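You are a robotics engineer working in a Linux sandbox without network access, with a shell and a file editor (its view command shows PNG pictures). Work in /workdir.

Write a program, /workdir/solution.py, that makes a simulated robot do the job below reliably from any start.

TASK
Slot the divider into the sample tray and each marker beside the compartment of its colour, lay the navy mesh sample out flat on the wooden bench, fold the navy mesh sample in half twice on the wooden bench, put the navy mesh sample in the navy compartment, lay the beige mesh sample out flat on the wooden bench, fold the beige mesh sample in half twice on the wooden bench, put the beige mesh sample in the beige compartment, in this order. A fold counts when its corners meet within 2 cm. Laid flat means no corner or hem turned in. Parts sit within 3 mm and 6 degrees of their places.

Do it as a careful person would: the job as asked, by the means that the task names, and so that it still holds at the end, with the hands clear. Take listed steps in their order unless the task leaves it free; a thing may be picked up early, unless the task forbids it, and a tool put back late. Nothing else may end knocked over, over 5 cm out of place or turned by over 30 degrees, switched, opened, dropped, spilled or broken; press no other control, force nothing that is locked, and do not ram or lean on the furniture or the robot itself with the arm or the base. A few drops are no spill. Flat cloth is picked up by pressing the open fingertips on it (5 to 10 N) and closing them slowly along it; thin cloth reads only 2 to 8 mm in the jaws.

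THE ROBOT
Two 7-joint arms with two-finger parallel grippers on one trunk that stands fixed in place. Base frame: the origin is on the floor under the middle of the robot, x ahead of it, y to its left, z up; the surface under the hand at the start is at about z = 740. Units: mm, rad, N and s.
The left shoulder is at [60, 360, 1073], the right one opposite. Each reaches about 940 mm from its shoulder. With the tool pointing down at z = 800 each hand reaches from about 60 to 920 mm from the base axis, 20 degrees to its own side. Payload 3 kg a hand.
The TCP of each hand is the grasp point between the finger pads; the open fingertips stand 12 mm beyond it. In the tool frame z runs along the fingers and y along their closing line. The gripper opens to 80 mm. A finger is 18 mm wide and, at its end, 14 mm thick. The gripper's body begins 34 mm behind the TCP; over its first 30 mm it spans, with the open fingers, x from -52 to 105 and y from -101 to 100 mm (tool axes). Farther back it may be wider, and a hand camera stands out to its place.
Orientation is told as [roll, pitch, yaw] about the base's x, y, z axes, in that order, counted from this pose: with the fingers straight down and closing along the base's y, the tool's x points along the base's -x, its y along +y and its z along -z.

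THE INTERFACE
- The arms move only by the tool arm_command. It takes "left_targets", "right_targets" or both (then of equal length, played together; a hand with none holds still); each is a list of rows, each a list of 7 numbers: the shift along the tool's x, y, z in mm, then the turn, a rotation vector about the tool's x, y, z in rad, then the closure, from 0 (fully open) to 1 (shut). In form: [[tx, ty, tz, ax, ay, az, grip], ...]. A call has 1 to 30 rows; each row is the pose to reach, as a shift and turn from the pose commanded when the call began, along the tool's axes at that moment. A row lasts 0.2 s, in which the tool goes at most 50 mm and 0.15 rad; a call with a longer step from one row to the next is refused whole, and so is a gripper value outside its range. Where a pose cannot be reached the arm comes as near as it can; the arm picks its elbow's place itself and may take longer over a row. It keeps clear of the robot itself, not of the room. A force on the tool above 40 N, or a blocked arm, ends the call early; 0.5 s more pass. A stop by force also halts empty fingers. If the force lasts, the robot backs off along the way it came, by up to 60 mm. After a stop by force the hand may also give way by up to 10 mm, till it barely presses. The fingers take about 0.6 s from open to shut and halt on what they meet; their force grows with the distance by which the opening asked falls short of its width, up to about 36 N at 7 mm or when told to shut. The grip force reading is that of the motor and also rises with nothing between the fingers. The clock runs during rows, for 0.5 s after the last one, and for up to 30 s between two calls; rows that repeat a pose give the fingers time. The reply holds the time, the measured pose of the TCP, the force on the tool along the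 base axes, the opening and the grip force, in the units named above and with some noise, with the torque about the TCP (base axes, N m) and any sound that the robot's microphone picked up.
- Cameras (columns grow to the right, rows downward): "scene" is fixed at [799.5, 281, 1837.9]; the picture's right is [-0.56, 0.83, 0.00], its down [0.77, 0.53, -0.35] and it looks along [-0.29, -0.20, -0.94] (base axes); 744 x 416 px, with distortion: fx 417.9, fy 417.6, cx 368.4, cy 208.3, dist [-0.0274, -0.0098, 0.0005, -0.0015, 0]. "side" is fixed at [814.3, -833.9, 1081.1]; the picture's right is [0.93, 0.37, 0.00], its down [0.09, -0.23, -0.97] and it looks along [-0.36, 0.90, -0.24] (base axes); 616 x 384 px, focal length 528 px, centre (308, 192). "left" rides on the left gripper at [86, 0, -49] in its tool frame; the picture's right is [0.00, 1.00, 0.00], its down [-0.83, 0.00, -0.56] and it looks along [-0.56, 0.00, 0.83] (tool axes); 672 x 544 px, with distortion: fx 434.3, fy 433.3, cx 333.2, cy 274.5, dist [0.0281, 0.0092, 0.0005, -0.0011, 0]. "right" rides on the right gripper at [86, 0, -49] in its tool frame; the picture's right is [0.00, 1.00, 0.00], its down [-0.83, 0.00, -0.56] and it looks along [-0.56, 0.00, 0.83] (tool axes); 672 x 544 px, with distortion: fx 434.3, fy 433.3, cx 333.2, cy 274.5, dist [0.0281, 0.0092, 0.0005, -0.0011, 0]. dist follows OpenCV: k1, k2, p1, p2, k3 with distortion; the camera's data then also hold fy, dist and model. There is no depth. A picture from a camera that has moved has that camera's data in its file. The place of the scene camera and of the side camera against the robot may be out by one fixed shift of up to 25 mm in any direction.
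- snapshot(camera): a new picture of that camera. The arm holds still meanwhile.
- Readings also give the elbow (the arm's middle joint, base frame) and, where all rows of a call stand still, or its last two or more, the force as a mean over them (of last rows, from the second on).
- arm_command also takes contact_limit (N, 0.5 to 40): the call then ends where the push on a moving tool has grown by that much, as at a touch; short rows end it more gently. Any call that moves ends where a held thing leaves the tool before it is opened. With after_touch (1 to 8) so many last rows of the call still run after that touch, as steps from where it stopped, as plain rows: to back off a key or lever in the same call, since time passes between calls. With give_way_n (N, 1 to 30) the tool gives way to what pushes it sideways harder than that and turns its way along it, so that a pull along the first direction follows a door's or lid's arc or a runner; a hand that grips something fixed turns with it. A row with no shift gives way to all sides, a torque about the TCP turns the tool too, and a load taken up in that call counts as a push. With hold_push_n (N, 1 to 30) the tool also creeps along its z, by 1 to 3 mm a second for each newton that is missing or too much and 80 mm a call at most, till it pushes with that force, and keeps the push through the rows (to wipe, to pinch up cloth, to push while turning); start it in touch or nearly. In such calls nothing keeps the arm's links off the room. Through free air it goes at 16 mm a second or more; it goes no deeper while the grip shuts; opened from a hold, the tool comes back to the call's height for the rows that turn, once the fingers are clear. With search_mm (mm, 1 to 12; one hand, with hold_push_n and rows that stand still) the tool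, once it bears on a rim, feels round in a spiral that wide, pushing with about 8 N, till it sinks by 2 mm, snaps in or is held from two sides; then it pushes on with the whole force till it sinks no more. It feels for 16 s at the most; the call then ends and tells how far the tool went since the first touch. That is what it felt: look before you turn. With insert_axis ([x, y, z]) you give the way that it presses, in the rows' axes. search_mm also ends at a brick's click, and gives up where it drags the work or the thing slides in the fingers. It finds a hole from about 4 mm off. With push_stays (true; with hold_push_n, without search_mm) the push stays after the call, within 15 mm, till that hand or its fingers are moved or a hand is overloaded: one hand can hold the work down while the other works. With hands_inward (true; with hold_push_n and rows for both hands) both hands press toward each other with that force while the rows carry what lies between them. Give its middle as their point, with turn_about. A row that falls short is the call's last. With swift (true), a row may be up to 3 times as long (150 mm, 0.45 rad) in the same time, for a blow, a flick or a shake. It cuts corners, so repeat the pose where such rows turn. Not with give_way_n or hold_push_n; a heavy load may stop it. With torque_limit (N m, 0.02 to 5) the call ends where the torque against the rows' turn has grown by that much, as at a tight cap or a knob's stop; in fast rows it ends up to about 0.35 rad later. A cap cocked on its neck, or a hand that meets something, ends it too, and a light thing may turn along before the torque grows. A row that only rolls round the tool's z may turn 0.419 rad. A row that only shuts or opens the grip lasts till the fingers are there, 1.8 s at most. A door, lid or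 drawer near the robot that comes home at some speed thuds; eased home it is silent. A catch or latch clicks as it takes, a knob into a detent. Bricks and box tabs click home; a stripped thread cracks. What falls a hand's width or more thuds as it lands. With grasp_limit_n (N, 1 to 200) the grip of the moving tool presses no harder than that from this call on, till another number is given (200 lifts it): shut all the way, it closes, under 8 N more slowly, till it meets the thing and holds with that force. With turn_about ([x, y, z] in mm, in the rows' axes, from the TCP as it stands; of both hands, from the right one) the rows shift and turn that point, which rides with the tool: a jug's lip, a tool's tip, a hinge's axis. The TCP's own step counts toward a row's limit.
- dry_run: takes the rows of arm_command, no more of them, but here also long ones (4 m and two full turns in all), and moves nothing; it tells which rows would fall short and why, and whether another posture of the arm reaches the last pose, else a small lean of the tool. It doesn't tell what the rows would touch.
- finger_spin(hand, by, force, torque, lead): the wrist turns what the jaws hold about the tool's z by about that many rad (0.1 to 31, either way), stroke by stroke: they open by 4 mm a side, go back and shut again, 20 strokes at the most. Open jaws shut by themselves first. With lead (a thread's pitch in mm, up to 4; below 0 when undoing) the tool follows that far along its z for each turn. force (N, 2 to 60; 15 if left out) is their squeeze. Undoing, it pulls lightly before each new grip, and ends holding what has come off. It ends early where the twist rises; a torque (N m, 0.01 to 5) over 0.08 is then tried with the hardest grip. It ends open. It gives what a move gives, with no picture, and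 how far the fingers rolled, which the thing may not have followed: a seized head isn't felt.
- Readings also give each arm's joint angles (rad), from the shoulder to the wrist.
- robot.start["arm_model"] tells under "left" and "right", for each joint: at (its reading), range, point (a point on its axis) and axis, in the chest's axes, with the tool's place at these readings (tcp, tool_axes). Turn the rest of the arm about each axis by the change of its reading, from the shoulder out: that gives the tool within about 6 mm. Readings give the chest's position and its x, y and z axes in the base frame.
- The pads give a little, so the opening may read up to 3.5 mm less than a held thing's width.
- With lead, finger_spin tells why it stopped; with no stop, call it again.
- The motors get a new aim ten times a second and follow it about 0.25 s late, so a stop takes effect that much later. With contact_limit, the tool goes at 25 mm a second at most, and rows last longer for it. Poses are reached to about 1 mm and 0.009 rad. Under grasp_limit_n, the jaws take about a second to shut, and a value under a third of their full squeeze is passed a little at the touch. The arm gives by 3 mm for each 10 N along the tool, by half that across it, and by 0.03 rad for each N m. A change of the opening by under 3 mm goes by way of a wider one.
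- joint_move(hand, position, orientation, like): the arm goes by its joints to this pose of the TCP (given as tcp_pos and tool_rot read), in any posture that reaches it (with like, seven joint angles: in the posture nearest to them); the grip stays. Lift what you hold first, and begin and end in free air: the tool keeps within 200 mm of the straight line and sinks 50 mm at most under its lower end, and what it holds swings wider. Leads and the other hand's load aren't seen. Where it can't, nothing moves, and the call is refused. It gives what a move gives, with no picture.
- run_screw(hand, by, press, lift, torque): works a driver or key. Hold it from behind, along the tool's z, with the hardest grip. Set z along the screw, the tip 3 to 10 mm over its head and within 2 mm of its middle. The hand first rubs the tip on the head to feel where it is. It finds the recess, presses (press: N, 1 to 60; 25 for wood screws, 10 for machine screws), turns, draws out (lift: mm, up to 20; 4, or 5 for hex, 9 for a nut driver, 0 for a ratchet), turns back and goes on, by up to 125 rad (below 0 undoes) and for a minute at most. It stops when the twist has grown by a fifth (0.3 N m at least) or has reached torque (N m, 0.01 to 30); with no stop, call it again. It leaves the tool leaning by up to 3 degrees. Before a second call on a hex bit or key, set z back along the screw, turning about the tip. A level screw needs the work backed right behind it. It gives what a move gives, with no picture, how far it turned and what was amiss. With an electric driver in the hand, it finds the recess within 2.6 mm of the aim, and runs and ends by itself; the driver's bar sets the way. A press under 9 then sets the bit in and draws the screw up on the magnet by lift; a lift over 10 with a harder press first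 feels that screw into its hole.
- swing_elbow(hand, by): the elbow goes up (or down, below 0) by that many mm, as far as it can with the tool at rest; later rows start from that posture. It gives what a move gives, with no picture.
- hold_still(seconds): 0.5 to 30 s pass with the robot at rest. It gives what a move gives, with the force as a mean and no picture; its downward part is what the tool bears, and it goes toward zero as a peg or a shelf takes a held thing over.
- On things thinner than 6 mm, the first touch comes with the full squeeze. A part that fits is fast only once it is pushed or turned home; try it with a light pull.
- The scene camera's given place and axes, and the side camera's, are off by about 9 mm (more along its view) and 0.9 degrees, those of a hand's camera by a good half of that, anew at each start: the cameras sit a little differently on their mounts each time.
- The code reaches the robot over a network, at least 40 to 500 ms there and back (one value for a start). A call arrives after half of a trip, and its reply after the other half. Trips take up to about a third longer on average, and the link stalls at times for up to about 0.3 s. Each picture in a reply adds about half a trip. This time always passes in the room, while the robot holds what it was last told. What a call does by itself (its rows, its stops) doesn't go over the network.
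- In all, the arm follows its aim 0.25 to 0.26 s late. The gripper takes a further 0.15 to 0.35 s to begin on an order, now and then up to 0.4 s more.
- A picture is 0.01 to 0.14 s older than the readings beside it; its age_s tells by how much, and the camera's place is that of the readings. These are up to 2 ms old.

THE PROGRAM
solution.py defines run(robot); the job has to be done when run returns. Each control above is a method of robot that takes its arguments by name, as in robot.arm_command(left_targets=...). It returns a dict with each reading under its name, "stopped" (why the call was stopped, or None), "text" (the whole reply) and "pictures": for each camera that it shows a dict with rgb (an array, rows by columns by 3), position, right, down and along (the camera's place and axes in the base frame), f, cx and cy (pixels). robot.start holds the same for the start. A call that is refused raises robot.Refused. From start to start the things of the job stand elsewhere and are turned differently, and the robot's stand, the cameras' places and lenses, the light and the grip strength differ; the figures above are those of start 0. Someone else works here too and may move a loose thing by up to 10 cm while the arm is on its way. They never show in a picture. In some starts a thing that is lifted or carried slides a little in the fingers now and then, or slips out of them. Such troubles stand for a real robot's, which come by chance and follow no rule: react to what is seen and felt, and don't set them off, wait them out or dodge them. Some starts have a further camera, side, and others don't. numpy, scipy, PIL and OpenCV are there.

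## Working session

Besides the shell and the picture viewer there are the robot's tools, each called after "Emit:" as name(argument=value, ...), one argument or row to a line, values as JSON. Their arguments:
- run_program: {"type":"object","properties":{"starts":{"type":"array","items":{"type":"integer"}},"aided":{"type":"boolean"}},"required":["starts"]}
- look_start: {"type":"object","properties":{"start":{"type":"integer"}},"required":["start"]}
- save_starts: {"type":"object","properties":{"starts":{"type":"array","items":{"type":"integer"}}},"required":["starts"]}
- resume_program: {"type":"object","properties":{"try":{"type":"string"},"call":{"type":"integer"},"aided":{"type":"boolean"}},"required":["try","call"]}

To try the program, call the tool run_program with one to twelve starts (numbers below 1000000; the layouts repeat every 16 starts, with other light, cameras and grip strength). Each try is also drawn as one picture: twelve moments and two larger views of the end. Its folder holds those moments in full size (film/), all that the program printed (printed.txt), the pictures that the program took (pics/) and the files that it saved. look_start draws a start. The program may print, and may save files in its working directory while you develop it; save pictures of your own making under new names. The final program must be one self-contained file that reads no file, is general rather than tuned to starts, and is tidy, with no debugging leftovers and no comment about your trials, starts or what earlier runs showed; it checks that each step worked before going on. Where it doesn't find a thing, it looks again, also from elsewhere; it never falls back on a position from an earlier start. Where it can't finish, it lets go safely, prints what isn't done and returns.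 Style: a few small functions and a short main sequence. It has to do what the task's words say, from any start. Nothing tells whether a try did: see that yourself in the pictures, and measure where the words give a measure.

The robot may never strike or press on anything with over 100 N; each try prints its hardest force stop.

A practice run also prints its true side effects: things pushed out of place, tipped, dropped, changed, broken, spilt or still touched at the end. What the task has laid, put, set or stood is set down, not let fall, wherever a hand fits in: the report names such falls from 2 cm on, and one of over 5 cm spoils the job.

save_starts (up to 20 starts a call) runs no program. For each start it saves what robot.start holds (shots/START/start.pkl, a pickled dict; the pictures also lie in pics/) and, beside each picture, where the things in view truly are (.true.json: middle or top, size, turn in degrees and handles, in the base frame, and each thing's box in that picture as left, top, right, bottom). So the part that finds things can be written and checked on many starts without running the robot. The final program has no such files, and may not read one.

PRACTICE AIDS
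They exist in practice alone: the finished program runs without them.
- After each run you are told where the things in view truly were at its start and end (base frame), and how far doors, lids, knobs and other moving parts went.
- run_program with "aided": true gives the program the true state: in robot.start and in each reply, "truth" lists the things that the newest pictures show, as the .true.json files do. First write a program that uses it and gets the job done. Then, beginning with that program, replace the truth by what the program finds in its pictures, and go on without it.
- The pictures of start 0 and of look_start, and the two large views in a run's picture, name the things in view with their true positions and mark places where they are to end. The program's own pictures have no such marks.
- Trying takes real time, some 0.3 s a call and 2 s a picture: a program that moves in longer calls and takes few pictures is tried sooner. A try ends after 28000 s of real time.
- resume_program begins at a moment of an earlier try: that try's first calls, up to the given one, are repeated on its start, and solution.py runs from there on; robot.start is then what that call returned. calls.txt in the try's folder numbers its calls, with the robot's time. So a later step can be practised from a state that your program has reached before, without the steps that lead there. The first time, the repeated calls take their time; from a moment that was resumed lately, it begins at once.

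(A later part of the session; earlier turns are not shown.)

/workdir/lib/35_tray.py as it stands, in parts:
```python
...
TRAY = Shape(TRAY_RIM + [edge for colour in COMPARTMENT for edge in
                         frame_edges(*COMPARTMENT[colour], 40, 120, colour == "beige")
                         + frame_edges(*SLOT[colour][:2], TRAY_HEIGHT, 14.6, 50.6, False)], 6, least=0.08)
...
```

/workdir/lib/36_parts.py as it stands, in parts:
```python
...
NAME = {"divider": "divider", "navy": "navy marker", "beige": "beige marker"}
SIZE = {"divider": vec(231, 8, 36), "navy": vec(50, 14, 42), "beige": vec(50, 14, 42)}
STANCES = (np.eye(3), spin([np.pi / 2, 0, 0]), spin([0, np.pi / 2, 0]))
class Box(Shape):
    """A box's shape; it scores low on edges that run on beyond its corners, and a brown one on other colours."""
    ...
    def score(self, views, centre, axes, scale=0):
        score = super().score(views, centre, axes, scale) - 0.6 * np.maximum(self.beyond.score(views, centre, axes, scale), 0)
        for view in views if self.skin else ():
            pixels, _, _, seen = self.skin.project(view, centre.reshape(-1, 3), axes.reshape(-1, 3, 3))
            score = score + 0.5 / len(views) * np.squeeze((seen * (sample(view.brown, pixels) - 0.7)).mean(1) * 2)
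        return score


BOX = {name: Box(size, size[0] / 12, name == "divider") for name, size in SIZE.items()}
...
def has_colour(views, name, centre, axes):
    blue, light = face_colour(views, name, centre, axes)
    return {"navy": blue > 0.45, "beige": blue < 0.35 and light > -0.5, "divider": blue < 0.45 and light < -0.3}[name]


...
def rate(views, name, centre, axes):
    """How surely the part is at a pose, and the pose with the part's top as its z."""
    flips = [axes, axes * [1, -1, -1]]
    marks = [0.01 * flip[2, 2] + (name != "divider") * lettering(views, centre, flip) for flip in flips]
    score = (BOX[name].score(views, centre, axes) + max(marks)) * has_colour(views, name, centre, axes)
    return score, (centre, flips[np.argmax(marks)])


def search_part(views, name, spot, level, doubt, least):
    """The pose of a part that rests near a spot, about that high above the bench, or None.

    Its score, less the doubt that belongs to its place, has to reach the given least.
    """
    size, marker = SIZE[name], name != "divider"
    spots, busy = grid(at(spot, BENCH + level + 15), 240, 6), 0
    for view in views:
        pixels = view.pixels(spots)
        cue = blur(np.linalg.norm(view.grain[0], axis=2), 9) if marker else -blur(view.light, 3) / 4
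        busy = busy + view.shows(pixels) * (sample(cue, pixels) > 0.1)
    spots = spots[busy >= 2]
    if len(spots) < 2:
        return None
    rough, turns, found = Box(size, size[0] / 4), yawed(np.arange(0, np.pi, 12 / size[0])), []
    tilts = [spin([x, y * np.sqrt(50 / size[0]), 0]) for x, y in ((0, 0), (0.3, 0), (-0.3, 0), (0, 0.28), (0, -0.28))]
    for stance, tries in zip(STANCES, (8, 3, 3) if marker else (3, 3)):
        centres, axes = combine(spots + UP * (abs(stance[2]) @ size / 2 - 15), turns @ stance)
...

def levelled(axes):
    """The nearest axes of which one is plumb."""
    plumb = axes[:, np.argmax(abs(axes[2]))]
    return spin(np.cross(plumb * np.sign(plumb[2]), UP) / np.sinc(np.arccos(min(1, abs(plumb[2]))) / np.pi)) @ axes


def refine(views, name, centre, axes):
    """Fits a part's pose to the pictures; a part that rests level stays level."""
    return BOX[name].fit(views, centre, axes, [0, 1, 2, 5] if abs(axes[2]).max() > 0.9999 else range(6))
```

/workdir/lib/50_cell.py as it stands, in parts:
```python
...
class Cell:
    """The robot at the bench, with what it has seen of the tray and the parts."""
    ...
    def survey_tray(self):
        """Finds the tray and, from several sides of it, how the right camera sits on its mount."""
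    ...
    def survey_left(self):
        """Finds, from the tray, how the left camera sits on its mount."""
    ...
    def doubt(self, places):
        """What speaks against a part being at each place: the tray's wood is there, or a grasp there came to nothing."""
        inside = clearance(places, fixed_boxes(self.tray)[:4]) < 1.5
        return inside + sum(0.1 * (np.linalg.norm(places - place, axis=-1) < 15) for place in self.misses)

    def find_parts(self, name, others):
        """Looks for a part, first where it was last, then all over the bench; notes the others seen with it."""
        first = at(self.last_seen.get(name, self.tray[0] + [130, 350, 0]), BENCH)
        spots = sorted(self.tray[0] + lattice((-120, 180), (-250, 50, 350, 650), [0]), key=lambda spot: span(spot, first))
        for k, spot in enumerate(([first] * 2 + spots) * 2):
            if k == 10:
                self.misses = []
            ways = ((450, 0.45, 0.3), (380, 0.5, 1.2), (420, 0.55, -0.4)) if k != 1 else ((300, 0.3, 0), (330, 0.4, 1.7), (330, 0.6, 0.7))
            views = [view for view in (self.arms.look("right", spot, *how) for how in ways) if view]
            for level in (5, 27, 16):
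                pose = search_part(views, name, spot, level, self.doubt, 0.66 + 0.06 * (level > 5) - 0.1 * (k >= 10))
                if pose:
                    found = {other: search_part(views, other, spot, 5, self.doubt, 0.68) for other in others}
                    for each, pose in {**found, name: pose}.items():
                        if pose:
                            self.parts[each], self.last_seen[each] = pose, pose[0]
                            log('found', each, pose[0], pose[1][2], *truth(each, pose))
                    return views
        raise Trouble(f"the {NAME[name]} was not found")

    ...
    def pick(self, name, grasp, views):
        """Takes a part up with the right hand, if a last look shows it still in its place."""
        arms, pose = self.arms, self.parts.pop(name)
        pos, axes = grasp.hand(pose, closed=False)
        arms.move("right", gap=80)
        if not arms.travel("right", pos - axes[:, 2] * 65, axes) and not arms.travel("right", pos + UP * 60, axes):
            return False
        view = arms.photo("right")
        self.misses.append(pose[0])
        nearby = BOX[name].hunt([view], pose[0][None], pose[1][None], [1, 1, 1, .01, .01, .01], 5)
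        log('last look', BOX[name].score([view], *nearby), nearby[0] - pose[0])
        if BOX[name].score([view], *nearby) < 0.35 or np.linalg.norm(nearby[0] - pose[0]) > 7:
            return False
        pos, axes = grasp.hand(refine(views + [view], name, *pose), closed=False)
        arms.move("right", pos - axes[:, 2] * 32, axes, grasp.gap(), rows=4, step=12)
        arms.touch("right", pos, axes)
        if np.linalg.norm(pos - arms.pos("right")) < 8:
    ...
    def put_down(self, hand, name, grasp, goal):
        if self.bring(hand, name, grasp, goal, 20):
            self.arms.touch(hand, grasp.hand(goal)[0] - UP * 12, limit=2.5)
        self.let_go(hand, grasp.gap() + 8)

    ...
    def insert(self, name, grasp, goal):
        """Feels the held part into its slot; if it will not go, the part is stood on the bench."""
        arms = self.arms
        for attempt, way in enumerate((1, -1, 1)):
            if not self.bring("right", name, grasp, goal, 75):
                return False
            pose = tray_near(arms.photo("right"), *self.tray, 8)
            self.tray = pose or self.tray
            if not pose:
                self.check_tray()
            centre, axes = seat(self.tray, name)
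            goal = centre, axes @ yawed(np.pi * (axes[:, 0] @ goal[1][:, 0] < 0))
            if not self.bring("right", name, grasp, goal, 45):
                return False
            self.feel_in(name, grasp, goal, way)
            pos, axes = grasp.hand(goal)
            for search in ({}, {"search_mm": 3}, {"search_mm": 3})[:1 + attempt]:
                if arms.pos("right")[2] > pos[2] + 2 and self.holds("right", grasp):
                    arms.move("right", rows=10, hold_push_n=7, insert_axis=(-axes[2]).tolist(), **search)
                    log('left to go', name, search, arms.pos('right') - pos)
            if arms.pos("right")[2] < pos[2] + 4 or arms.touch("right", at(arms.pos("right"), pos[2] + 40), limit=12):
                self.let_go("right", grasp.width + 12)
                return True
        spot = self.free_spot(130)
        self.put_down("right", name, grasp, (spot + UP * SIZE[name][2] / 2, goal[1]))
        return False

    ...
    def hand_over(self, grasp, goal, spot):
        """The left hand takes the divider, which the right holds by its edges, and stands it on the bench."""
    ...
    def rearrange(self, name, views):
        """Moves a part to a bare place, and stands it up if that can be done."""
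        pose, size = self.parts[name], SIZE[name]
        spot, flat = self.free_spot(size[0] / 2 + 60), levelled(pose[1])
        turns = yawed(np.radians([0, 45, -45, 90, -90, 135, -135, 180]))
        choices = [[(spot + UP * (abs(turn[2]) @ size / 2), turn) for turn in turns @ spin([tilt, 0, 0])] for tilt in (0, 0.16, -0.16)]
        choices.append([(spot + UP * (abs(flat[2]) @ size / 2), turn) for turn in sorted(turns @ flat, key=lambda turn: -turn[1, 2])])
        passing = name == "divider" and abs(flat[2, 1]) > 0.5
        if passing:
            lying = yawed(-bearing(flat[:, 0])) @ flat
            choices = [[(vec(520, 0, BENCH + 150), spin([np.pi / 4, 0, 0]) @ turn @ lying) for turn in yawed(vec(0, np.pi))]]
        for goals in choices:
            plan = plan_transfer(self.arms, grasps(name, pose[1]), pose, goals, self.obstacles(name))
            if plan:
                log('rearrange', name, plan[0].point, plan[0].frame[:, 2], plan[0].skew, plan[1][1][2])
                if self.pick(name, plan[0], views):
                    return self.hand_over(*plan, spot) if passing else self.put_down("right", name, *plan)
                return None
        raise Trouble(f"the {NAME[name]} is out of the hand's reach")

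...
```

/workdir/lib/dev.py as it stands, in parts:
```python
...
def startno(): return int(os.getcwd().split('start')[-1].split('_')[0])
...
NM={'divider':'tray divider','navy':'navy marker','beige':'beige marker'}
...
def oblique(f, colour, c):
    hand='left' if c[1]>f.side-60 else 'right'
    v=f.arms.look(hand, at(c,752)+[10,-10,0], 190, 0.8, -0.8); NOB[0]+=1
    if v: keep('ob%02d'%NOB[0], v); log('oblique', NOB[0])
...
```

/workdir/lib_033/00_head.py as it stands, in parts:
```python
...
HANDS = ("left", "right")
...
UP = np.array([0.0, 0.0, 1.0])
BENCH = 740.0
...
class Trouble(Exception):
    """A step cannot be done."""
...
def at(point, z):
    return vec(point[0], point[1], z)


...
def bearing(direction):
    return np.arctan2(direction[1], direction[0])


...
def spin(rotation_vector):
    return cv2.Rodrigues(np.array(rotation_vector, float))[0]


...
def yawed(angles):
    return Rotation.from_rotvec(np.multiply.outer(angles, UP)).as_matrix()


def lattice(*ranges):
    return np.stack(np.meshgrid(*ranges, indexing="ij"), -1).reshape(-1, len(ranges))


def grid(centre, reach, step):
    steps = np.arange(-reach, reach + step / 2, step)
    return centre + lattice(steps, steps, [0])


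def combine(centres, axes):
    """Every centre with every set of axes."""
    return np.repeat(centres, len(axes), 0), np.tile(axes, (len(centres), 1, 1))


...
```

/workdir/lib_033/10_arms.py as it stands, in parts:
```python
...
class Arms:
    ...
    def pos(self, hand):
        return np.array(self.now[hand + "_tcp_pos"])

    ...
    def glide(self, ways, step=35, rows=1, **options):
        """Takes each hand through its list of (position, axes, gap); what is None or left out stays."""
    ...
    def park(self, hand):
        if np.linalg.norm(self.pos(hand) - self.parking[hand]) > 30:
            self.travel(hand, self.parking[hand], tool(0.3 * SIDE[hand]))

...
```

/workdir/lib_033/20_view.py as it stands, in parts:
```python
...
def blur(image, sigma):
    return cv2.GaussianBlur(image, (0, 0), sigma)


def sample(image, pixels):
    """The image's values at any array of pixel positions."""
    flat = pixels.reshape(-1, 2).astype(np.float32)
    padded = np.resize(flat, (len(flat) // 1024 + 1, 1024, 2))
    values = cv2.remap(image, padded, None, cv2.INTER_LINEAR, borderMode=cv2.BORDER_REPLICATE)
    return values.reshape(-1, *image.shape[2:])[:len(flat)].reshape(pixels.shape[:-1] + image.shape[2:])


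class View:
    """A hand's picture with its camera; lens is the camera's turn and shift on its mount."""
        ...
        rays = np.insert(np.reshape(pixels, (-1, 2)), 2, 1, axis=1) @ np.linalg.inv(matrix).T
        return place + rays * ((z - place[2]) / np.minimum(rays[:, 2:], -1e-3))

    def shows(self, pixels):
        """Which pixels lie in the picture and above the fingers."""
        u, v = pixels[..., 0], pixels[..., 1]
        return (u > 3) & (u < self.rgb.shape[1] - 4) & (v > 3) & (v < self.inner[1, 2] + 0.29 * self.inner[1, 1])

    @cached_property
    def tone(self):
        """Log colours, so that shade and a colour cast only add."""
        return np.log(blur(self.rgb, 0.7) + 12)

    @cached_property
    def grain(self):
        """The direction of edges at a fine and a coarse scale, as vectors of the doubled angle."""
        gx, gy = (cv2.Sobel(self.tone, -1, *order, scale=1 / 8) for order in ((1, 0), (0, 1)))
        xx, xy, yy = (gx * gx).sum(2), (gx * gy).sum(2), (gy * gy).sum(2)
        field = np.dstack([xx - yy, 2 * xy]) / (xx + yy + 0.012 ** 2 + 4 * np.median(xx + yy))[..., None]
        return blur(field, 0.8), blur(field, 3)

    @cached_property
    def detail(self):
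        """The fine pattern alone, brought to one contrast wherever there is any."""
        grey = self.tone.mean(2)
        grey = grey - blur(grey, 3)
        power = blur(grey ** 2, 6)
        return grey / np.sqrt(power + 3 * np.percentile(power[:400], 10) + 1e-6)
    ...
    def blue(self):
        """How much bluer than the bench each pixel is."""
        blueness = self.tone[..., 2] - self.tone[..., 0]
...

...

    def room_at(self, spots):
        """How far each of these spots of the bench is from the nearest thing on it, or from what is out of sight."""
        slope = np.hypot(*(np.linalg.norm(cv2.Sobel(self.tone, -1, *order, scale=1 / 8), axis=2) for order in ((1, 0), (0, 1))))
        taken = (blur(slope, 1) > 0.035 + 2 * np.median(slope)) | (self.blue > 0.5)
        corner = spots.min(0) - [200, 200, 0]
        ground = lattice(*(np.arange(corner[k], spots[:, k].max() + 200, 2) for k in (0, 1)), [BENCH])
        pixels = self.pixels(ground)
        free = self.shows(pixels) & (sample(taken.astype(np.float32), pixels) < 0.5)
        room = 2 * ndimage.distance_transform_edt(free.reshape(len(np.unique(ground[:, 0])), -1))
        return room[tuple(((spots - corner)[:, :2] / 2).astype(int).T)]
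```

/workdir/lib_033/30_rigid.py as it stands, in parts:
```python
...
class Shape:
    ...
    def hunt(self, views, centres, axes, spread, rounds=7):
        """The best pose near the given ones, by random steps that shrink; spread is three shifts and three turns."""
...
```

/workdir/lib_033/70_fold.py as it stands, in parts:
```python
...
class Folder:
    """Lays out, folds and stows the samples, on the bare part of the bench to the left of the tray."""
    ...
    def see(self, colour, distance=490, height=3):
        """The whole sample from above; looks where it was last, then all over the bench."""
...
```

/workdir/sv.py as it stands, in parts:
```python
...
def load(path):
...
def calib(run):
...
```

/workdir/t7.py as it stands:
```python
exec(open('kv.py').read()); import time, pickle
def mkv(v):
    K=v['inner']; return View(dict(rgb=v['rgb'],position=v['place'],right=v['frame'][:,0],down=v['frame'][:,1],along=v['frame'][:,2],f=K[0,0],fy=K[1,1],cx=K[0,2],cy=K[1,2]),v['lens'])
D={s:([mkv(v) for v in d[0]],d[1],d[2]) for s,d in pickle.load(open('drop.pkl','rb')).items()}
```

View /workdir/v/a.png

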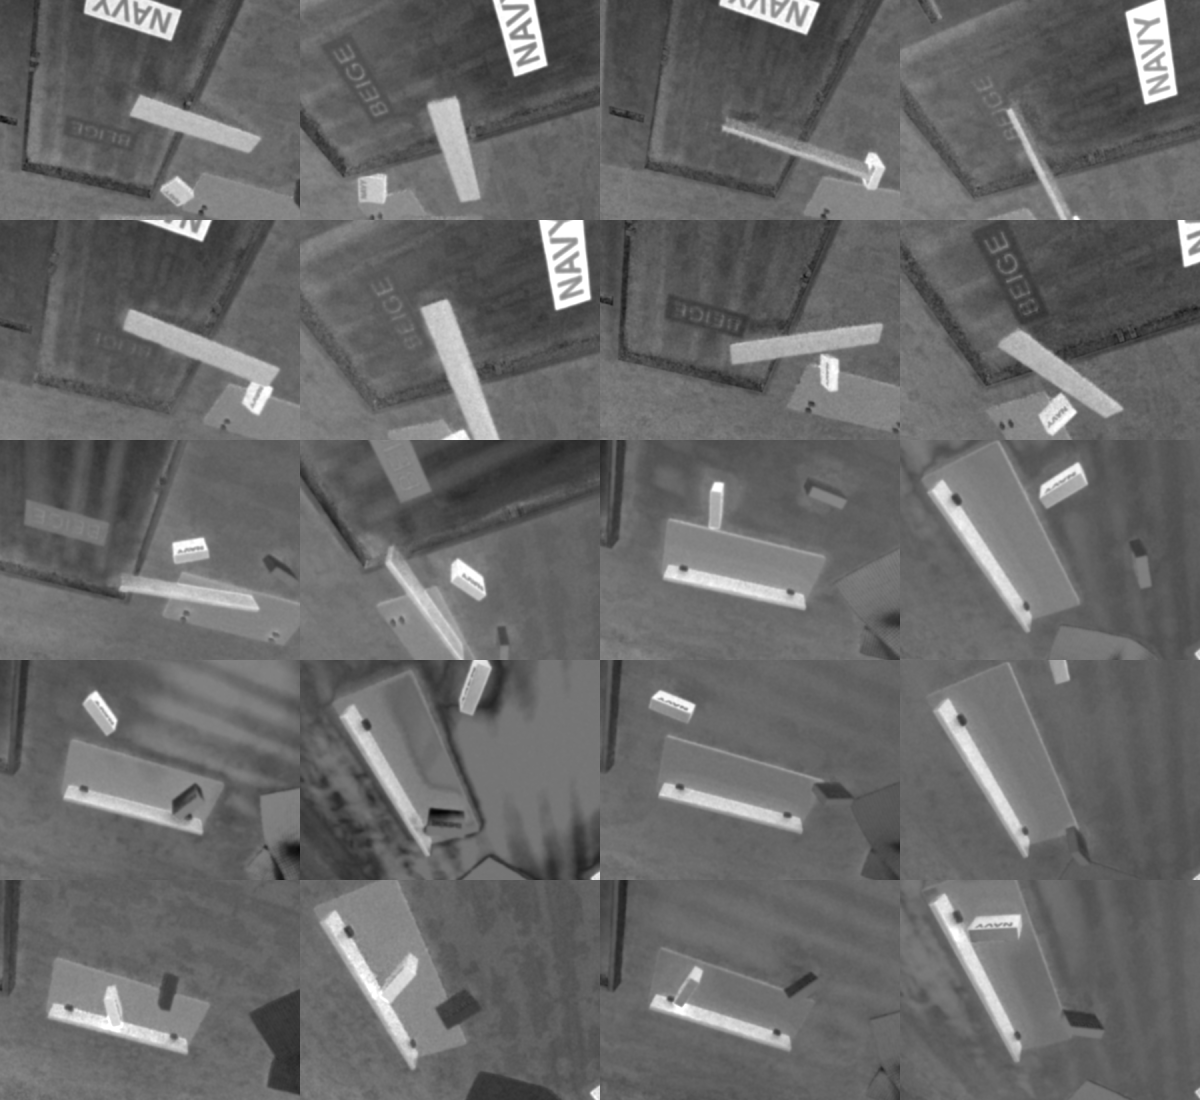

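```bash
cd /workdir && python3 - <<'EOF'
import re
p='lib/20_view.py'; s=open(p).read()
a=s.index('    @cached_property\n    def brown'); b=s.index('    def room_at')
s=s[:a]+'''    @cached_property
    def rosy(self):
        """How much less green than the bench each pixel is, against its red and blue."""
        rosiness = blur(self.tone[..., 0] + self.tone[..., 2] - 2 * self.tone[..., 1], 0.8)
        return rosiness - np.percentile(rosiness[:400], 60)

    @cached_property
    def brown(self):
        """From 0 to 1: how surely each pixel is the divider's dark brown, and not shaded wood."""
        return np.clip(12 * self.rosy - 0.5, 0, 1) * (self.light < -0.1) * (self.blue < 0.6)

'''+s[b:]
open(p,'w').write(s)
p='lib/36_parts.py'; s=open(p).read()
s=s.replace("if marker else -blur(view.light, 3) / 4","if marker else blur(view.brown, 4) / 2")
s=s.replace('"divider": blue < 0.45 and light < -0.3}','"divider": blue < 0.6 and light < -0.15}')
open(p,'w').write(s)
EOF
cat > t8.py <<'EOF'
exec(open('t7.py').read())
log=lambda *a:print('   ',*a)
for s,(V,tray,spot) in D.items():
    c=Cell.__new__(Cell); c.tray=tray; c.misses=[]
    for lv in (5,27,16):
        t=time.time(); r=search_part(V,'divider',spot,lv,c.doubt,0.5); print(s,lv,r and (r[0].round(),r[1][2].round(2),round(np.degrees(bearing(r[1][:,0])))),round(time.time()-t,1))
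EOF
python3 t8.py
```

```text
    divider 5 [0.89]
208 5 (array([ 629., -124.,  769.]), array([-0.22,  0.97, -0.07]), 80) 0.9
    divider 27 [0.93, 0.53]
208 27 (array([ 630., -124.,  769.]), array([-0.21, -0.97,  0.07]), 80) 0.8
    divider 16 [0.93]
208 16 (array([ 630., -124.,  769.]), array([-0.22, -0.97,  0.07]), 80) 0.9
    divider 5 []
210 5 None 0.9
    divider 27 [0.68]
210 27 (array([ 623., -216.,  787.]), array([ 0.19, -0.06,  0.98]), 92) 0.7
    divider 16 [0.68]
210 16 (array([ 623., -216.,  787.]), array([ 0.19, -0.06,  0.98]), 92) 0.8
    divider 5 [0.72, 0.64]
213 5 (array([ 608., -214.,  766.]), array([-0., -1., -0.]), 85) 1.0
    divider 27 [0.94, 0.63]
213 27 (array([ 605., -208.,  773.]), array([ 0.19, -0.98,  0.11]), 90) 0.8
    divider 16 [0.93, 0.63]
213 16 (array([ 605., -208.,  773.]), array([ 0.19, -0.98,  0.11]), 90) 0.8
    divider 5 [0.87, 0.61]
221 5 (array([ 704., -213.,  746.]), array([ 0., -1.,  0.]), 116) 1.0
    divider 27 [0.82, 0.58]
221 27 (array([ 705., -213.,  746.]), array([-0., -1., -0.]), 116) 0.9
    divider 16 [0.61]
221 16 (array([ 694., -219.,  768.]), array([-0., -0.,  1.]), 115) 0.9
    divider 5 [0.83, 0.68, 0.51]
46 5 (array([ 749., -157.,  773.]), array([0., 0., 1.]), 96) 1.3
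    divider 27 [0.67, 0.64, 0.57]
46 27 (array([749., -59., 744.]), array([0., 1., 0.]), 90) 1.0
    divider 16 [0.67, 0.64, 0.6]
46 16 (array([748., -59., 745.]), array([-0.,  1.,  0.]), 90) 1.1
```

```bash
cd /workdir && python3 - <<'EOF'
p='lib/36_parts.py'; s=open(p).read()
a=s.index('def search_part'); b=s.index('def levelled')
s=s[:a]+'''def divider_guesses(views, spot):
    """Sets of poses along the runs of places that every picture shows brown."""
    steps, shown, brown = np.arange(-260, 260, 4), 0, 0
    places = at(spot, BENCH) + lattice(steps, steps, np.arange(2, 90, 4))
    for view in views:
        pixels = view.pixels(places)
        shown = shown + view.shows(pixels)
        brown = brown + view.shows(pixels) * (sample(view.brown, pixels) > 0.4)
    solid = (shown > 1) & (brown == shown)
    labels = ndimage.label(ndimage.binary_dilation(solid.reshape(len(steps), len(steps), -1), iterations=2))[0].ravel()
    counts = np.bincount(labels[solid])
    for label in (label for label in np.argsort(-counts)[:3] if counts[label] > 100):
        run = places[solid & (labels == label)]
        along = np.linalg.svd(run - run.mean(0), full_matrices=False)[2][0]
        axes = yawed(bearing(along)) @ spin([0, -np.arcsin(along[2]), 0])
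        centres = run.mean(0) + lattice(np.arange(-60, 61, 6), [-4, 0, 4], [-8, -4, 0, 4, 8]) @ axes.T
        for rolls in np.arange(0, np.pi, np.pi / 24).reshape(6, 4):
            yield combine(centres, np.array([axes @ spin([roll, 0, 0]) for roll in rolls]))


def marker_guesses(views, spot, level, doubt):
    """Sets of poses at the places, about that high above the bench, where the edges look most like a marker's."""
    size, spots, busy = SIZE["navy"], grid(at(spot, BENCH + level + 15), 240, 6), 0
    for view in views:
        pixels = view.pixels(spots)
        busy = busy + view.shows(pixels) * (sample(blur(np.linalg.norm(view.grain[0], axis=2), 9), pixels) > 0.1)
    spots, rough = spots[busy >= 2], Box(size, 12.5)
    tilts = [spin([x, y, 0]) for x, y in ((0, 0), (0.3, 0), (-0.3, 0), (0, 0.28), (0, -0.28))]
    for stance, tries in zip(STANCES, (8, 3, 3) if len(spots) > 1 else ()):
        centres, axes = combine(spots + UP * (abs(stance[2]) @ size / 2 - 15), yawed(np.arange(0, np.pi, 0.24)) @ stance)
        scores = np.concatenate([np.ravel(rough.score(views, centres[i:i + 2000], axes[i:i + 2000], 1))
                                 for i in range(0, len(centres), 2000)]) - doubt(centres)
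        for _ in range(tries):
            best, yaw = centres[scores.argmax()], bearing(axes[scores.argmax()] @ stance[0])
            scores[np.linalg.norm(centres - best, axis=1) < 20] = -9
            near = yawed(yaw + np.arange(-6, 7) * 0.24)
            yield combine(grid(best, 12, 4), np.concatenate([near @ tilt @ stance for tilt in tilts]))


def search_part(views, name, spot, level, doubt, least):
    """The pose of a part near a spot, or None; its score, less the doubt about its place, has to reach the least."""
    size = SIZE[name]
    guesses = divider_guesses(views, spot) if name == "divider" else marker_guesses(views, spot, level, doubt)
    found = [rate(views, name, *BOX[name].hunt(views, *poses, [4, 4, 5, *[8 / size[0]] * 3], 8)) for poses in guesses]
    found = [(score, settled(views, name, *pose)) for score, pose in found if score > least]
    found = [(score - doubt(centre), (centre, axes)) for score, (centre, axes) in found
             if centre[2] - abs(axes[2]) @ size / 2 > BENCH - 6]
    log(name, level, sorted([round(float(f[0]), 2) for f in found])[::-1][:3])
    return max([(least, None), *found], key=lambda item: item[0])[1]


def settled(views, name, centre, axes):
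    """A part's pose made exact; it counts as level unless a tilt fits the pictures clearly better."""
    box = BOX[name]
    flat = box.hunt(views, *combine(grid(centre, 4, 2), levelled(axes)[None]), [2, 2, 4, 0, 0, 4 / SIZE[name][0]])
    level = box.score(views, *flat) > box.score(views, centre, axes) - (0.08 if name == "divider" else 0.03)
    return refine(views, name, *(flat if level else (centre, axes)))


'''+s[b:]
open(p,'w').write(s)
EOF
sed -i 's/for lv in (5,27,16)/for lv in (5,)/' t8.py; python3 t8.py; ls shots/3 shots/3/pics | head -20; python3 -c "
import json;d=json.load(open('shots/3/pics/000_scene.true.json'));print(str(d)[:900])"
```

```text
    divider 5 [0.93, 0.86, 0.7]
208 5 (array([ 630., -124.,  769.]), array([-0.22, -0.97,  0.07]), 80) 1.1
    divider 5 [0.57, 0.54]
210 5 (array([ 616., -223.,  810.]), array([-0.03, -0.51,  0.86]), 89) 0.7
    divider 5 [0.94, 0.81, 0.76]
213 5 (array([ 605., -208.,  773.]), array([ 0.19, -0.97,  0.11]), 90) 1.1
    divider 5 [0.93, 0.86, 0.61]
221 5 (array([ 692., -217.,  768.]), array([0.2 , 0.96, 0.18]), -71) 1.1
    divider 5 [0.93, 0.92, 0.66]
46 5 (array([ 745., -157.,  778.]), array([-0.12, -0.05,  0.99]), 91) 1.4
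shots/3:
pics
start.pkl

shots/3/pics:
000_left.json
000_left.png
000_left.true.json
000_right.json
000_right.png
000_right.true.json
000_scene.json
000_scene.png
000_scene.true.json
000_side.json
000_side.png
000_side.true.json
{'time_s': 0.0, 'things': [{'name': 'tray divider', 'centre': [763.0, -150.0, 767.0], 'size': [231.0, 8.0, 36.0], 'yaw': -90.0, 'tilt': 0, 'foot_top_z': [749.0, 785.0], 'box': [385, 264, 473, 315]}, {'name': 'navy marker', 'centre': [633.0, -270.0, 761.0], 'size': [50.0, 14.0, 42.0], 'yaw': 85.0, 'tilt': 0, 'foot_top_z': [740.0, 782.0], 'box': [348, 257, 369, 273]}, {'name': 'beige marker', 'centre': [690.0, -14.0, 767.0], 'size': [50.0, 14.0, 42.0], 'yaw': -85.0, 'tilt': 18, 'foot_top_z': [739.0, 795.0], 'box': [450, 227, 475, 246]}, {'name': 'navy mesh sample', 'centre': [406.0, 206.0, 756.0], 'corners': [[263.0, 194.0, 754.0], [392.0, 25.0, 742.0], [534.0, 143.0, 755.0], [383.0, 351.0, 743.0]], 'top_z': 805.0, 'box': [415, 69, 522, 158]}, {'name': 'wooden bench', 'top': [673.0, -360.0, 740.0], 'size': [1530.0, 810.0], 'yaw': -90.0}, {'name': 'navy compartment', 'top': [453.0, -469.0, 
```

```bash
cd /workdir && sed -i 's/np.clip(12 \* self.rosy - 0.5, 0, 1)/np.clip(12 * self.rosy - self.light - 0.7, 0, 1)/' lib/20_view.py && python3 t8.py && cat > t9.py <<'EOF'
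exec(open('kv.py').read()); import time, pickle
R={}
for run in sorted(glob.glob('runs/03[3-6]_start*')):
    s=int(run.split('start')[1])
    if s in R or not os.path.exists(f'shots/{s}') and not os.path.exists(f'shots/{s%16}'): continue
    try: V,tray=calib(run)
    except Exception as e: print(run,'calib fail'); continue
    R[s]=([dict(rgb=v.rgb.astype(np.uint8),place=v.place,frame=v.frame,inner=v.inner,lens=v.lens.copy()) for v in V[4:7]],tray,tray[0]+[130,350,0],run)
pickle.dump(R,open('first.pkl','wb')); print(sorted(R))
EOF
python3 t9.py
```

```text
    divider 5 [0.93, 0.87, 0.7]
208 5 (array([ 630., -124.,  769.]), array([-0.22, -0.97,  0.07]), 80) 1.5
    divider 5 [0.76, 0.75, 0.6]
210 5 (array([ 623., -216.,  787.]), array([ 0.19, -0.06,  0.98]), 92) 0.8
    divider 5 [0.95, 0.88, 0.7]
213 5 (array([ 605., -208.,  773.]), array([-0.19,  0.97,  0.11]), -90) 1.1
    divider 5 [0.94, 0.88, 0.63]
221 5 (array([ 692., -217.,  768.]), array([0.2 , 0.96, 0.17]), -71) 1.5
    divider 5 [0.97, 0.96, 0.69]
46 5 (array([ 745., -157.,  778.]), array([-0.12, -0.05,  0.99]), 91) 1.4
[0, 2, 3, 4, 5, 6, 7, 9, 10, 12, 14, 15, 33, 40, 43, 45, 46, 47, 105, 114, 118, 208, 210, 213, 221]
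```

```bash
cd /workdir && cat > t10.py <<'EOF'
exec(open('kv.py').read()); import time, pickle, sys
def mkv(v):
    K=v['inner']; return View(dict(rgb=v['rgb'],position=v['place'],right=v['frame'][:,0],down=v['frame'][:,1],along=v['frame'][:,2],f=K[0,0],fy=K[1,1],cx=K[0,2],cy=K[1,2]),v['lens'])
R=pickle.load(open('first.pkl','rb')); NM={'divider':'tray divider','navy':'navy marker','beige':'beige marker'}
def tr(s):
    T={}
    for f in glob.glob(f'shots/{s if os.path.exists(f"shots/{s}") else s%16}/pics/*.true.json'):
        for t in json.load(open(f))['things']: T[t['name']]=t
    return T
if __name__=='__main__' and len(sys.argv)>1:
  for s,(V,tray,spot,run) in R.items():
    V=[mkv(v) for v in V]; c=Cell.__new__(Cell); c.tray=tray; c.misses=[]; T=tr(s); out=f'{s:4d}'
    for name in sys.argv[1:]:
        sc=[]; log=lambda *a:sc.append(a[-1])
        r=search_part(V,name,spot,5,c.doubt,0.45); t=T.get(NM[name])
        out+=f' | {name} {sc[-1]} '+(f"{(r[0]-t['centre']).round().astype(int)} tilt {round(np.degrees(np.arccos(abs(r[1][2]).max())))}/{t['tilt']}" if r and t else 'NONE')
    print(out)
EOF
python3 t10.py divider beige
```

```text
   0 | divider [0.92, 0.92, 0.83] [0 0 0] tilt 0/0 | beige [0.92] [ 0  0 -1] tilt 12/13
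  10 | divider [0.93, 0.92, 0.81] [-1  1 -2] tilt 0/0 | beige [0.88] [-1  1 -1] tilt 0/0/workdir/t10.py:16: RuntimeWarning: invalid value encountered in arccos
  out+=f' | {name} {sc[-1]} '+(f"{(r[0]-t['centre']).round().astype(int)} tilt {round(np.degrees(np.arccos(abs(r[1][2]).max())))}/{t['tilt']}" if r and t else 'NONE')
Traceback (most recent call last):
  File "/workdir/t10.py", line 16, in <module>
    out+=f' | {name} {sc[-1]} '+(f"{(r[0]-t['centre']).round().astype(int)} tilt {round(np.degrees(np.arccos(abs(r[1][2]).max())))}/{t['tilt']}" if r and t else 'NONE')
                                                                                  ~~~~~^^^^^^^^^^^^^^^^^^^^^^^^^^^^^^^^^^^^^^^^^^^
ValueError: cannot convert float NaN to integer
```

```bash
cd /workdir && sed -i 's/np.arccos(abs(r\[1\]\[2\]).max())/np.arccos(min(1,abs(r[1][2]).max()))/' t10.py && python3 t10.py divider beige
```

```text
   0 | divider [0.92, 0.92, 0.83] [0 0 0] tilt 0/0 | beige [0.92] [ 0  0 -1] tilt 12/13
  10 | divider [0.93, 0.92, 0.81] [-1  1 -2] tilt 0/0 | beige [0.88] [-1  1 -1] tilt 0/0
  12 | divider [0.91, 0.89, 0.84] [ 0  1 -1] tilt 0/0 | beige [] NONE
  14 | divider [0.94, 0.92, 0.81] [ 2  0 -2] tilt 0/0 | beige [0.92, 0.77] [ 1 -1 -1] tilt 0/0
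  15 | divider [0.83, 0.8, 0.79] [ 2  1 -2] tilt 0/0 | beige [0.78, 0.77] [ 0  1 -1] tilt 0/0
   2 | divider [0.94, 0.93, 0.9] [ 2  2 -1] tilt 0/0 | beige [0.72, 0.45] [ 0  0 -1] tilt 0/0
   3 | divider [0.92, 0.87, 0.85] [ 2  0 -1] tilt 2/0 | beige [0.88] [1 0 1] tilt 17/18
   4 | divider [0.95, 0.92, 0.86] [1 1 0] tilt 0/0 | beige [0.68] [ 1  1 -1] tilt 0/0
   5 | divider [0.93, 0.92, 0.82] [ 0 -1  1] tilt 0/0 | beige [0.98, 0.97] [-1  0 -1] tilt 0/0
   6 | divider [0.89, 0.88, 0.77] [ 0  0 -1] tilt 0/0 | beige [1.05] [ 0  0 -1] tilt 0/0
   7 | divider [0.97, 0.94, 0.92] [ 3  1 -1] tilt 0/0 | beige [0.79] [ 1  1 -1] tilt 15/15
   9 | divider [0.84, 0.82, 0.79] [ 2  0 -1] tilt 0/0 | beige [0.88] [ 1  0 -1] tilt 18/19
  33 | divider [0.95, 0.95, 0.89] [ 0  0 -1] tilt 2/0 | beige [0.71] [-1 -1 -1] tilt 0/0
  40 | divider [0.95, 0.92, 0.85] [1 1 0] tilt 0/0 | beige [0.77] [ 0  1 -1] tilt 0/0Traceback (most recent call last):
  File "/workdir/t10.py", line 15, in <module>
    r=search_part(V,name,spot,5,c.doubt,0.45); t=T.get(NM[name])
  File "<string>", line 599, in search_part
  File "<string>", line 565, in divider_guesses
AttributeError: 'bool' object has no attribute 'reshape'
```

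```bash
cd /workdir && sed -i 's/(0.08 if name == "divider" else 0.03)/(0.12 if name == "divider" else 0.03)/' lib/36_parts.py && sed -i 's/    V=\[mkv(v) for v in V\];/    if len(V)<3: continue\n    V=[mkv(v) for v in V];/' t10.py && cp lib/20_view.py /tmp/v0.py && (python3 t10.py beige > /tmp/o0.txt; for k in 2 4; do sed "s/gx, gy = (cv2.Sobel(self.tone, -1/gx, gy = (cv2.Sobel(np.dstack([self.tone, $k * self.rosy]).astype(np.float32), -1/" /tmp/v0.py > lib/20_view.py; python3 t10.py beige > /tmp/o$k.txt; done; cp /tmp/v0.py lib/20_view.py; paste /tmp/o0.txt /tmp/o2.txt /tmp/o4.txt | sed 's/| beige//g; s/tilt //g' | column -t -s$'\t')
```

```text
bash: column: command not found
```

```bash
cd /workdir && paste /tmp/o0.txt /tmp/o2.txt /tmp/o4.txt | sed 's/| beige//g; s/tilt //g'; grep -c rosy lib/20_view.py
```

```text
   0  [0.92] [ 0  0 -1] 12/13	   0  [0.93] [ 0  0 -1] 12/13	   0  [0.94] [ 0  0 -1] 12/13
  10  [0.88] [-1  1 -1] 0/0	  10  [0.91] [-1  1 -1] 0/0	  10  [0.93] [-1  1 -1] 0/0
  12  [] NONE	  12  [0.82] [0 1 1] 13/13	  12  [0.82] [0 1 1] 13/13
  14  [0.92, 0.77] [ 1 -1 -1] 0/0	  14  [0.92, 0.92] [ 1 -1 -1] 0/0	  14  [0.93] [ 1 -1 -1] 0/0
  15  [0.78, 0.77] [ 0  1 -1] 0/0	  15  [0.77] [ 0  1 -1] 0/0	  15  [0.79] [ 0  1 -1] 0/0
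   2  [0.72, 0.45] [ 0  0 -1] 0/0	   2  [0.73] [ 0  0 -1] 0/0	   2  [0.73] [ 0  0 -1] 0/0
   3  [0.88] [1 0 1] 17/18	   3  [0.88, 0.54] [1 0 1] 17/18	   3  [0.87] [1 0 1] 17/18
   4  [0.68] [ 1  1 -1] 0/0	   4  [0.7] [ 1  1 -1] 0/0	   4  [0.72] [ 1  1 -1] 0/0
   5  [0.98, 0.97] [-1  0 -1] 0/0	   5  [0.97, 0.96] [-1  0 -1] 0/0	   5  [0.96, 0.89, 0.45] [-1  0 -1] 0/0
   6  [1.05] [ 0  0 -1] 0/0	   6  [1.05, 0.45] [ 0  0 -1] 0/0	   6  [1.06, 0.45] [ 0  0 -1] 0/0
   7  [0.79] [ 1  1 -1] 15/15	   7  [0.8] [ 1  1 -1] 15/15	   7  [0.8] [ 1  1 -1] 15/15
   9  [0.88] [ 1  0 -1] 18/19	   9  [0.91] [ 1  0 -1] 18/19	   9  [0.93] [ 1  0 -1] 18/19
  33  [0.71] [-1 -1 -1] 0/0	  33  [0.73] [-1 -1 -1] 0/0	  33  [0.73] [-1 -1 -1] 0/0
  40  [0.77] [ 0  1 -1] 0/0	  40  [0.77] [ 0  1 -1] 0/0	  40  [0.81] [ 0  1 -1] 0/0
  45  [0.83] [ 0  1 -1] 0/0	  45  [0.84] [ 0  1 -1] 0/0	  45  [0.87] [ 0  1 -1] 0/0
  46  [0.84, 0.83] [-2  0  0] 0/0	  46  [0.86, 0.86] [-2  0  0] 0/0	  46  [0.86, 0.84] [-2  0  0] 0/0
  47  [0.83, 0.66] [ 0  0 -1] 0/0	  47  [0.83] [ 0  0 -1] 0/0	  47  [0.85] [ 0  0 -1] 0/0
 105  [0.91] [ 0  0 -1] 18/19	 105  [0.92] [ 0  0 -1] 18/19	 105  [0.92] [ 0  0 -1] 18/19
 114  [0.65, 0.45] [1 0 0] 0/0	 114  [0.66, 0.65, 0.45] [1 0 0] 0/0	 114  [0.71] [1 0 0] 0/0
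 118  [0.94, 0.56, 0.55] [1 1 0] 0/0	 118  [0.96, 0.54, 0.53] [1 1 0] 0/0	 118  [0.97, 0.53, 0.52] [1 1 0] 0/0
 208  [0.95] [ 2  1 -1] 12/13	 208  [0.96] [ 2  1 -1] 12/13	 208  [0.98] [ 2  1 -1] 12/13
 210  [0.73, 0.45] [ 0 -1  0] 0/0	 210  [0.77] [ 0 -1  0] 0/0	 210  [0.79] [ 0 -1  0] 0/0
 213  [0.9, 0.87] [-2  2 -2] 0/0	 213  [0.91, 0.91] [-2  2 -2] 0/0	 213  [0.91, 0.9] [-2  2 -2] 0/0
 221  [0.86] [ 0  0 -1] 0/0	 221  [0.84] [ 0  0 -1] 0/0	 221  [0.84] [ 0  0 -1] 0/0
2
```

```bash
cd /workdir && python3 - <<'EOF'
p='lib/20_view.py'; s=open(p).read()
s=s.replace("        gx, gy = (cv2.Sobel(self.tone, -1, *order, scale=1 / 8) for order in ((1, 0), (0, 1)))\n        xx","        colours = np.dstack([self.tone, 3.5 * self.rosy]).astype(np.float32)\n        gx, gy = (cv2.Sobel(colours, -1, *order, scale=1 / 8) for order in ((1, 0), (0, 1)))\n        xx")
open(p,'w').write(s)
p='lib/50_cell.py'; s=open(p).read()
s=s.replace('''            for level in (5, 27, 16):
                pose = search_part(views, name, spot, level, self.doubt, 0.66 + 0.06 * (level > 5) - 0.1 * (k >= 10))''','''            for level in () if len(views) < 2 else (5,) if name == "divider" else (5, 27, 16):
                pose = search_part(views, name, spot, level, self.doubt, 0.64 + 0.1 * (level > 5) - 0.08 * (k >= 10))''')
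s=s.replace('''self.doubt, 0.68) for other''','''self.doubt, 0.66) for other''')
s=s.replace('''        raise Trouble(f"the {NAME[name]} is out of the hand's reach")''','''        self.misses.append(pose[0])''')
s=s.replace('''                if self.pick(name, plan[0], views):
                    return self.hand_over(*plan, spot) if passing else self.put_down("right", name, *plan)
                return None
''','''                if self.pick(name, plan[0], views):
                    self.hand_over(*plan, spot) if passing else self.put_down("right", name, *plan)
                return
''')
s=s.replace('''            for search in ({}, {"search_mm": 3}, {"search_mm": 3})[:1 + attempt]:''','''            for search in ({}, {}, {"search_mm": 3}, {"search_mm": 3})[:2 + attempt]:''')
open(p,'w').write(s)
EOF
python3 t8.py; python3 t10.py divider navy | sed 's/tilt //g'; cat > t11.py <<'EOF'
exec(open('kv.py').read())
for run in ('036_start114','036_start118','036_start3','036_start43','033_start15','033_start2'):
    V,tray=calib('runs/'+run); print(run,[round(float(TRAY.score([v],*tray)),2) for v in V[:4]])
EOF
python3 t11.py;  grep -h "^tray " runs/036_start{114,118,3,43}/log.txt runs/033_start{15,2}/log.txt
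```

```text
    divider 5 [0.99, 0.94, 0.69]
208 5 (array([ 630., -124.,  769.]), array([-0.21, -0.97,  0.07]), 80) 2.0
    divider 5 [0.79, 0.75, 0.63]
210 5 (array([ 623., -216.,  787.]), array([ 0.19, -0.06,  0.98]), 92) 0.9
    divider 5 [0.99, 0.96, 0.74]
213 5 (array([ 605., -208.,  773.]), array([-0.19,  0.98,  0.11]), -90) 1.3
    divider 5 [0.96, 0.92, 0.64]
221 5 (array([ 692., -217.,  768.]), array([0.2 , 0.96, 0.18]), -71) 1.6
    divider 5 [0.98, 0.98, 0.69]
46 5 (array([ 745., -157.,  778.]), array([-0.12, -0.05,  0.99]), 91) 1.6
   0 | divider [0.9, 0.9, 0.83] [0 0 0] 0/0 | navy [1.01, 0.85] [-1  0  0] 9/94
  10 | divider [0.9, 0.89, 0.77] [-1  1 -2] 0/0 | navy [1.03] [-1  0  0] 0/0
  12 | divider [0.93, 0.92, 0.83] [ 0  1 -1] 0/0 | navy [1.04, 1.04, 0.49] [-1  0  1] 0/0
  14 | divider [0.91, 0.9, 0.82] [ 2  0 -2] 0/0 | navy [0.87, 0.84] [ 2 -1  0] 0/0
  15 | divider [0.83, 0.81, 0.71] [ 2  1 -2] 0/0 | navy [1.01, 1.01, 0.52] [0 1 0] 0/0
   2 | divider [0.94, 0.91, 0.88] [ 2  2 -1] 0/0 | navy [1.07] [2 0 1] 0/0
   3 | divider [0.91, 0.91, 0.81] [ 2  0 -1] 0/0 | navy [1.05, 1.05] [ 1 -1  1] 0/0
   4 | divider [0.95, 0.9, 0.88] [1 1 0] 0/0 | navy [0.86, 0.55] [0 1 0] 0/0
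   5 | divider [0.89, 0.88, 0.74] [ 0 -1  1] 0/0 | navy [0.94, 0.46] [ 0 -1  2] 0/0
   6 | divider [0.9, 0.89, 0.77] [ 0  0 -1] 0/0 | navy [1.03, 1.03] [0 0 0] 0/0
   7 | divider [0.96, 0.94, 0.9] [ 3  1 -1] 0/0 | navy [0.93, 0.91] [1 0 1] 0/0
   9 | divider [0.86, 0.83, 0.78] [ 2  0 -1] 0/0 | navy [0.96] [ 2 -1  0] 0/0
  33 | divider [0.95, 0.94, 0.85] [ 0  0 -1] 0/0 | navy [1.04] [-1 -1  0] 0/0
  40 | divider [0.94, 0.93, 0.84] [1 1 0] 0/0 | navy [1.06, 1.06] [1 1 1] 0/0
  45 | divider [0.95, 0.95, 0.84] [ 1  2 -1] 0/0 | navy [1.04] [1 1 1] 22/22
  46 | divider [0.97, 0.94, 0.89] [ 0  0 -1] 0/0 | navy [0.9, 0.89] [-1  0  0] 0/0
  47 | divider [0.92, 0.86, 0.83] [ 1 -1  0] 0/0 | navy [1.01] [ 0 -1  0] 0/0
 105 | divider [0.83, 0.78, 0.73] [ 0 -1 -1] 0/0 | navy [1.0] [ 0 -1  1] 0/0
 114 | divider [0.96, 0.95, 0.9] [ 2  2 -1] 0/0 | navy [1.08, 1.07] [2 1 0] 0/0
 118 | divider [0.9, 0.89, 0.77] [2 1 0] 0/0 | navy [1.02, 1.01] [1 0 0] 0/0
 208 | divider [0.93, 0.91, 0.85] [1 0 1] 0/0 | navy [1.06, 0.83] [1 0 0] 10/94
 210 | divider [0.93, 0.91, 0.8] [ 0  0 -2] 0/0 | navy [1.06, 1.05] [ 0 -1  1] 0/0
 213 | divider [0.92, 0.92, 0.86] [1 1 0] 0/0 | navy [0.95, 0.47] [1 1 1] 0/0
 221 | divider [0.9, 0.87, 0.76] [ 1  1 -2] 0/0 | navy [1.02] [1 0 0] 22/22
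036_start114 [0.77, 0.82, 0.8, 0.83]
036_start118 [0.88, 0.86, 0.85, 0.85]
036_start3 [0.83, 0.74, 0.81, 0.77]
036_start43 [0.77, 0.79, 0.82, 0.81]
033_start15 [0.9, 0.89, 0.9, 0.89]
033_start2 [0.89, 0.88, 0.88, 0.89]
tray [554.52, -349.25, 740.0] 0.829 [0.77, 0.8, 0.84, 0.8]
tray [553.98, -549.7, 740.0] 0.168 [0.88, 0.84, 0.83, 0.84]
tray [554.14, -500.26, 740.0] 0.02 [0.81, 0.73, 0.79, 0.77]
tray [601.8, -400.23, 740.0] 0.399 [0.78, 0.79, 0.82, 0.8]
tray [603.82, -398.97, 740.0] 0.245 [0.92, 0.92, 0.92, 0.92]
tray [554.12, -348.75, 740.0] 0.713 [0.91, 0.9, 0.9, 0.92]
```

```bash
cd /workdir; cat exp/c2.py | head -60; ls runs | tr '\n' ' ' | tail -c 1500; tail -5 runs/020_start5/calls.txt; ls runs/020_start5
```

```text
STOW = [dict(), dict(lean2=0.45), dict(lean=0, lean2=0), dict(depth=40, gap=60, lean2=0.45), dict(edge='spine', depth=45, gap=62, lean2=0.4), dict(edge='far', depth=50, gap=68, lean2=0.4),
        dict(edge='near', lean2=0.4), dict(lean=0.3, lean2=0.5)]
def run(robot):
    global LIMIT; LIMIT = 2100
    robot = Spy(robot); c = Cell(robot); n = startno() % 16; base = dict(P)
    try:
        c.survey_tray(); c.survey_left(); f = Folder(c)
        for k, colour in enumerate(('navy','beige')):
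            P.update(base); P.update(press=(2.5, 4, 6)[n % 3], over=(0, 5)[n % 2]); P.update(STOW[(n + 4 * k) % 8]); log('P', P['press'], P['over'], STOW[(n + 4 * k) % 8])
            for _ in range(3):
                if f.fold_first(colour, f.lay_flat(colour)): break
                log('FAIL1')
            strip = f.see(colour, 400, BENCH+6); inspect(f, colour, 'strip', strip.box(), 746)
            if not f.fold_second(colour, strip): log('FAIL2'); return
            stack = f.see(colour, 330, BENCH+14); inspect(f, colour, 'stack', stack.box(), 750)
            if not f.stow(colour, stack): log('FAIL3'); return
            inspect(f, colour, 'tray', (f.last_seen[colour], vec(0,1,0), vec(1,0,0), 186, 150), 756)
            log('time', time.time()-robot.t0)
    except Trouble as e: log('TROUBLE', e)
t1 005_start10 005_start11 005_start12 005_start2 005_start3 005_start4 005_start5 005_start6 005_start7 005_start8 005_start9 006_start10 006_start12 006_start15 006_start4 006_start5 006_start9 007_start12 007_start15 007_start9 008_start12 008_start15 008_start5 008_start9 009_start5 010_start5 011_start5 012_start5 013_start5 014_start5 015_start5 016_start5 017_start5 018_start5 019_start5 020_start5 021_start5 022_start5 023_start5 024_start0 024_start1 024_start12 024_start15 024_start18 024_start20 024_start23 024_start27 024_start29 024_start3 024_start6 024_start9 025_start0 025_start12 025_start13 025_start4 025_start6 025_start9 026_start4 027_start0 027_start12 027_start15 027_start3 027_start6 027_start9 028_start0 028_start12 028_start3 028_start6 029_start1 029_start10 029_start11 029_start13 029_start2 029_start3 029_start4 029_start5 029_start6 029_start7 029_start8 029_start9 030_start12 030_start5 030_start6 031_start0 031_start1 031_start10 031_start11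 031_start2 031_start3 031_start4 031_start5 031_start6 031_start7 031_start8 031_start9 032_start2 032_start7 033_start0 033_start10 033_start12 033_start14 033_start15 033_start2 033_start3 033_start4 033_start5 033_start6 033_start7 033_start9 034_start12 034_start3 034_start33 034_start40 034_start43 034_start45 034_start46 034_start47 034_start6 034_start9 036_start105 036_start114 036_start118 036_start12 036_start208 036_start210 036_start213 036_start221 036_start3 036_start43 036_start46 036_start9 60 122.4 s snapshot
61 124.0 s arm_command
62 125.8 s arm_command
63 127.4 s arm_command
64 127.5 s snapshot
calls.txt
film
film.png
log.txt
pics
printed.txt
solution.py
```

```bash
cd /workdir && cat > exp/g0.py <<'EOF'
def boot(robot):
    robot.start = {**pickle.load(open('/workdir/shots/%d/start.pkl' % startno(), 'rb')), **robot.start}
    return Cell(robot)
@guarded
def run(robot):
    c = boot(robot); c.arms.glide({h: [(c.arms.pos(h) + UP * 40, None, 80)] for h in HANDS})
    c.survey_tray(); c.survey_left(); f = Folder(c); f.last_seen['navy'] = f.middle
    m = f.see('navy', 330, 14); log(m.box())
    pickle.dump((c.tray, c.arms.lens, f.front), open('/workdir/state5.pkl', 'wb'))
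    c.arms.park('left'); oblique(f, 'navy', m.middle)
EOF
./mk.sh exp/g0.py; cat mk.sh; cat ms.py
```

```text
#!/bin/bash
cd /workdir; cat lib/00_head.py lib/dev.py $(ls lib/[1-8]*.py) $1 > solution.py; python3 -c "import ast;ast.parse(open('solution.py').read())"
import sys,cv2,numpy as np
# ms.py RUN cols width  start:n,n,n ...
run,cols,w=sys.argv[1],int(sys.argv[2]),int(sys.argv[3]); ims=[]
for a in sys.argv[4:]:
    s,ns=a.split(':')
    for n in ns.split(','):
        for k in (range(int(n.split('-')[0]),int(n.split('-')[-1])+1)):
            im=cv2.imread(f'/workdir/runs/{run}_start{s}/s{k:02d}.jpg')
            if im is None: continue
            im=cv2.resize(im[70:-130,50:-50],(w,w*460//560),interpolation=cv2.INTER_AREA); cv2.putText(im,f'{s}:{k}',(2,14),0,0.5,(0,0,255),2); ims.append(im)
ims+=[ims[0]*0]*(-len(ims)%cols)
cv2.imwrite('/workdir/v/a.png',np.vstack([np.hstack(ims[i:i+cols]) for i in range(0,len(ims),cols)]))
```

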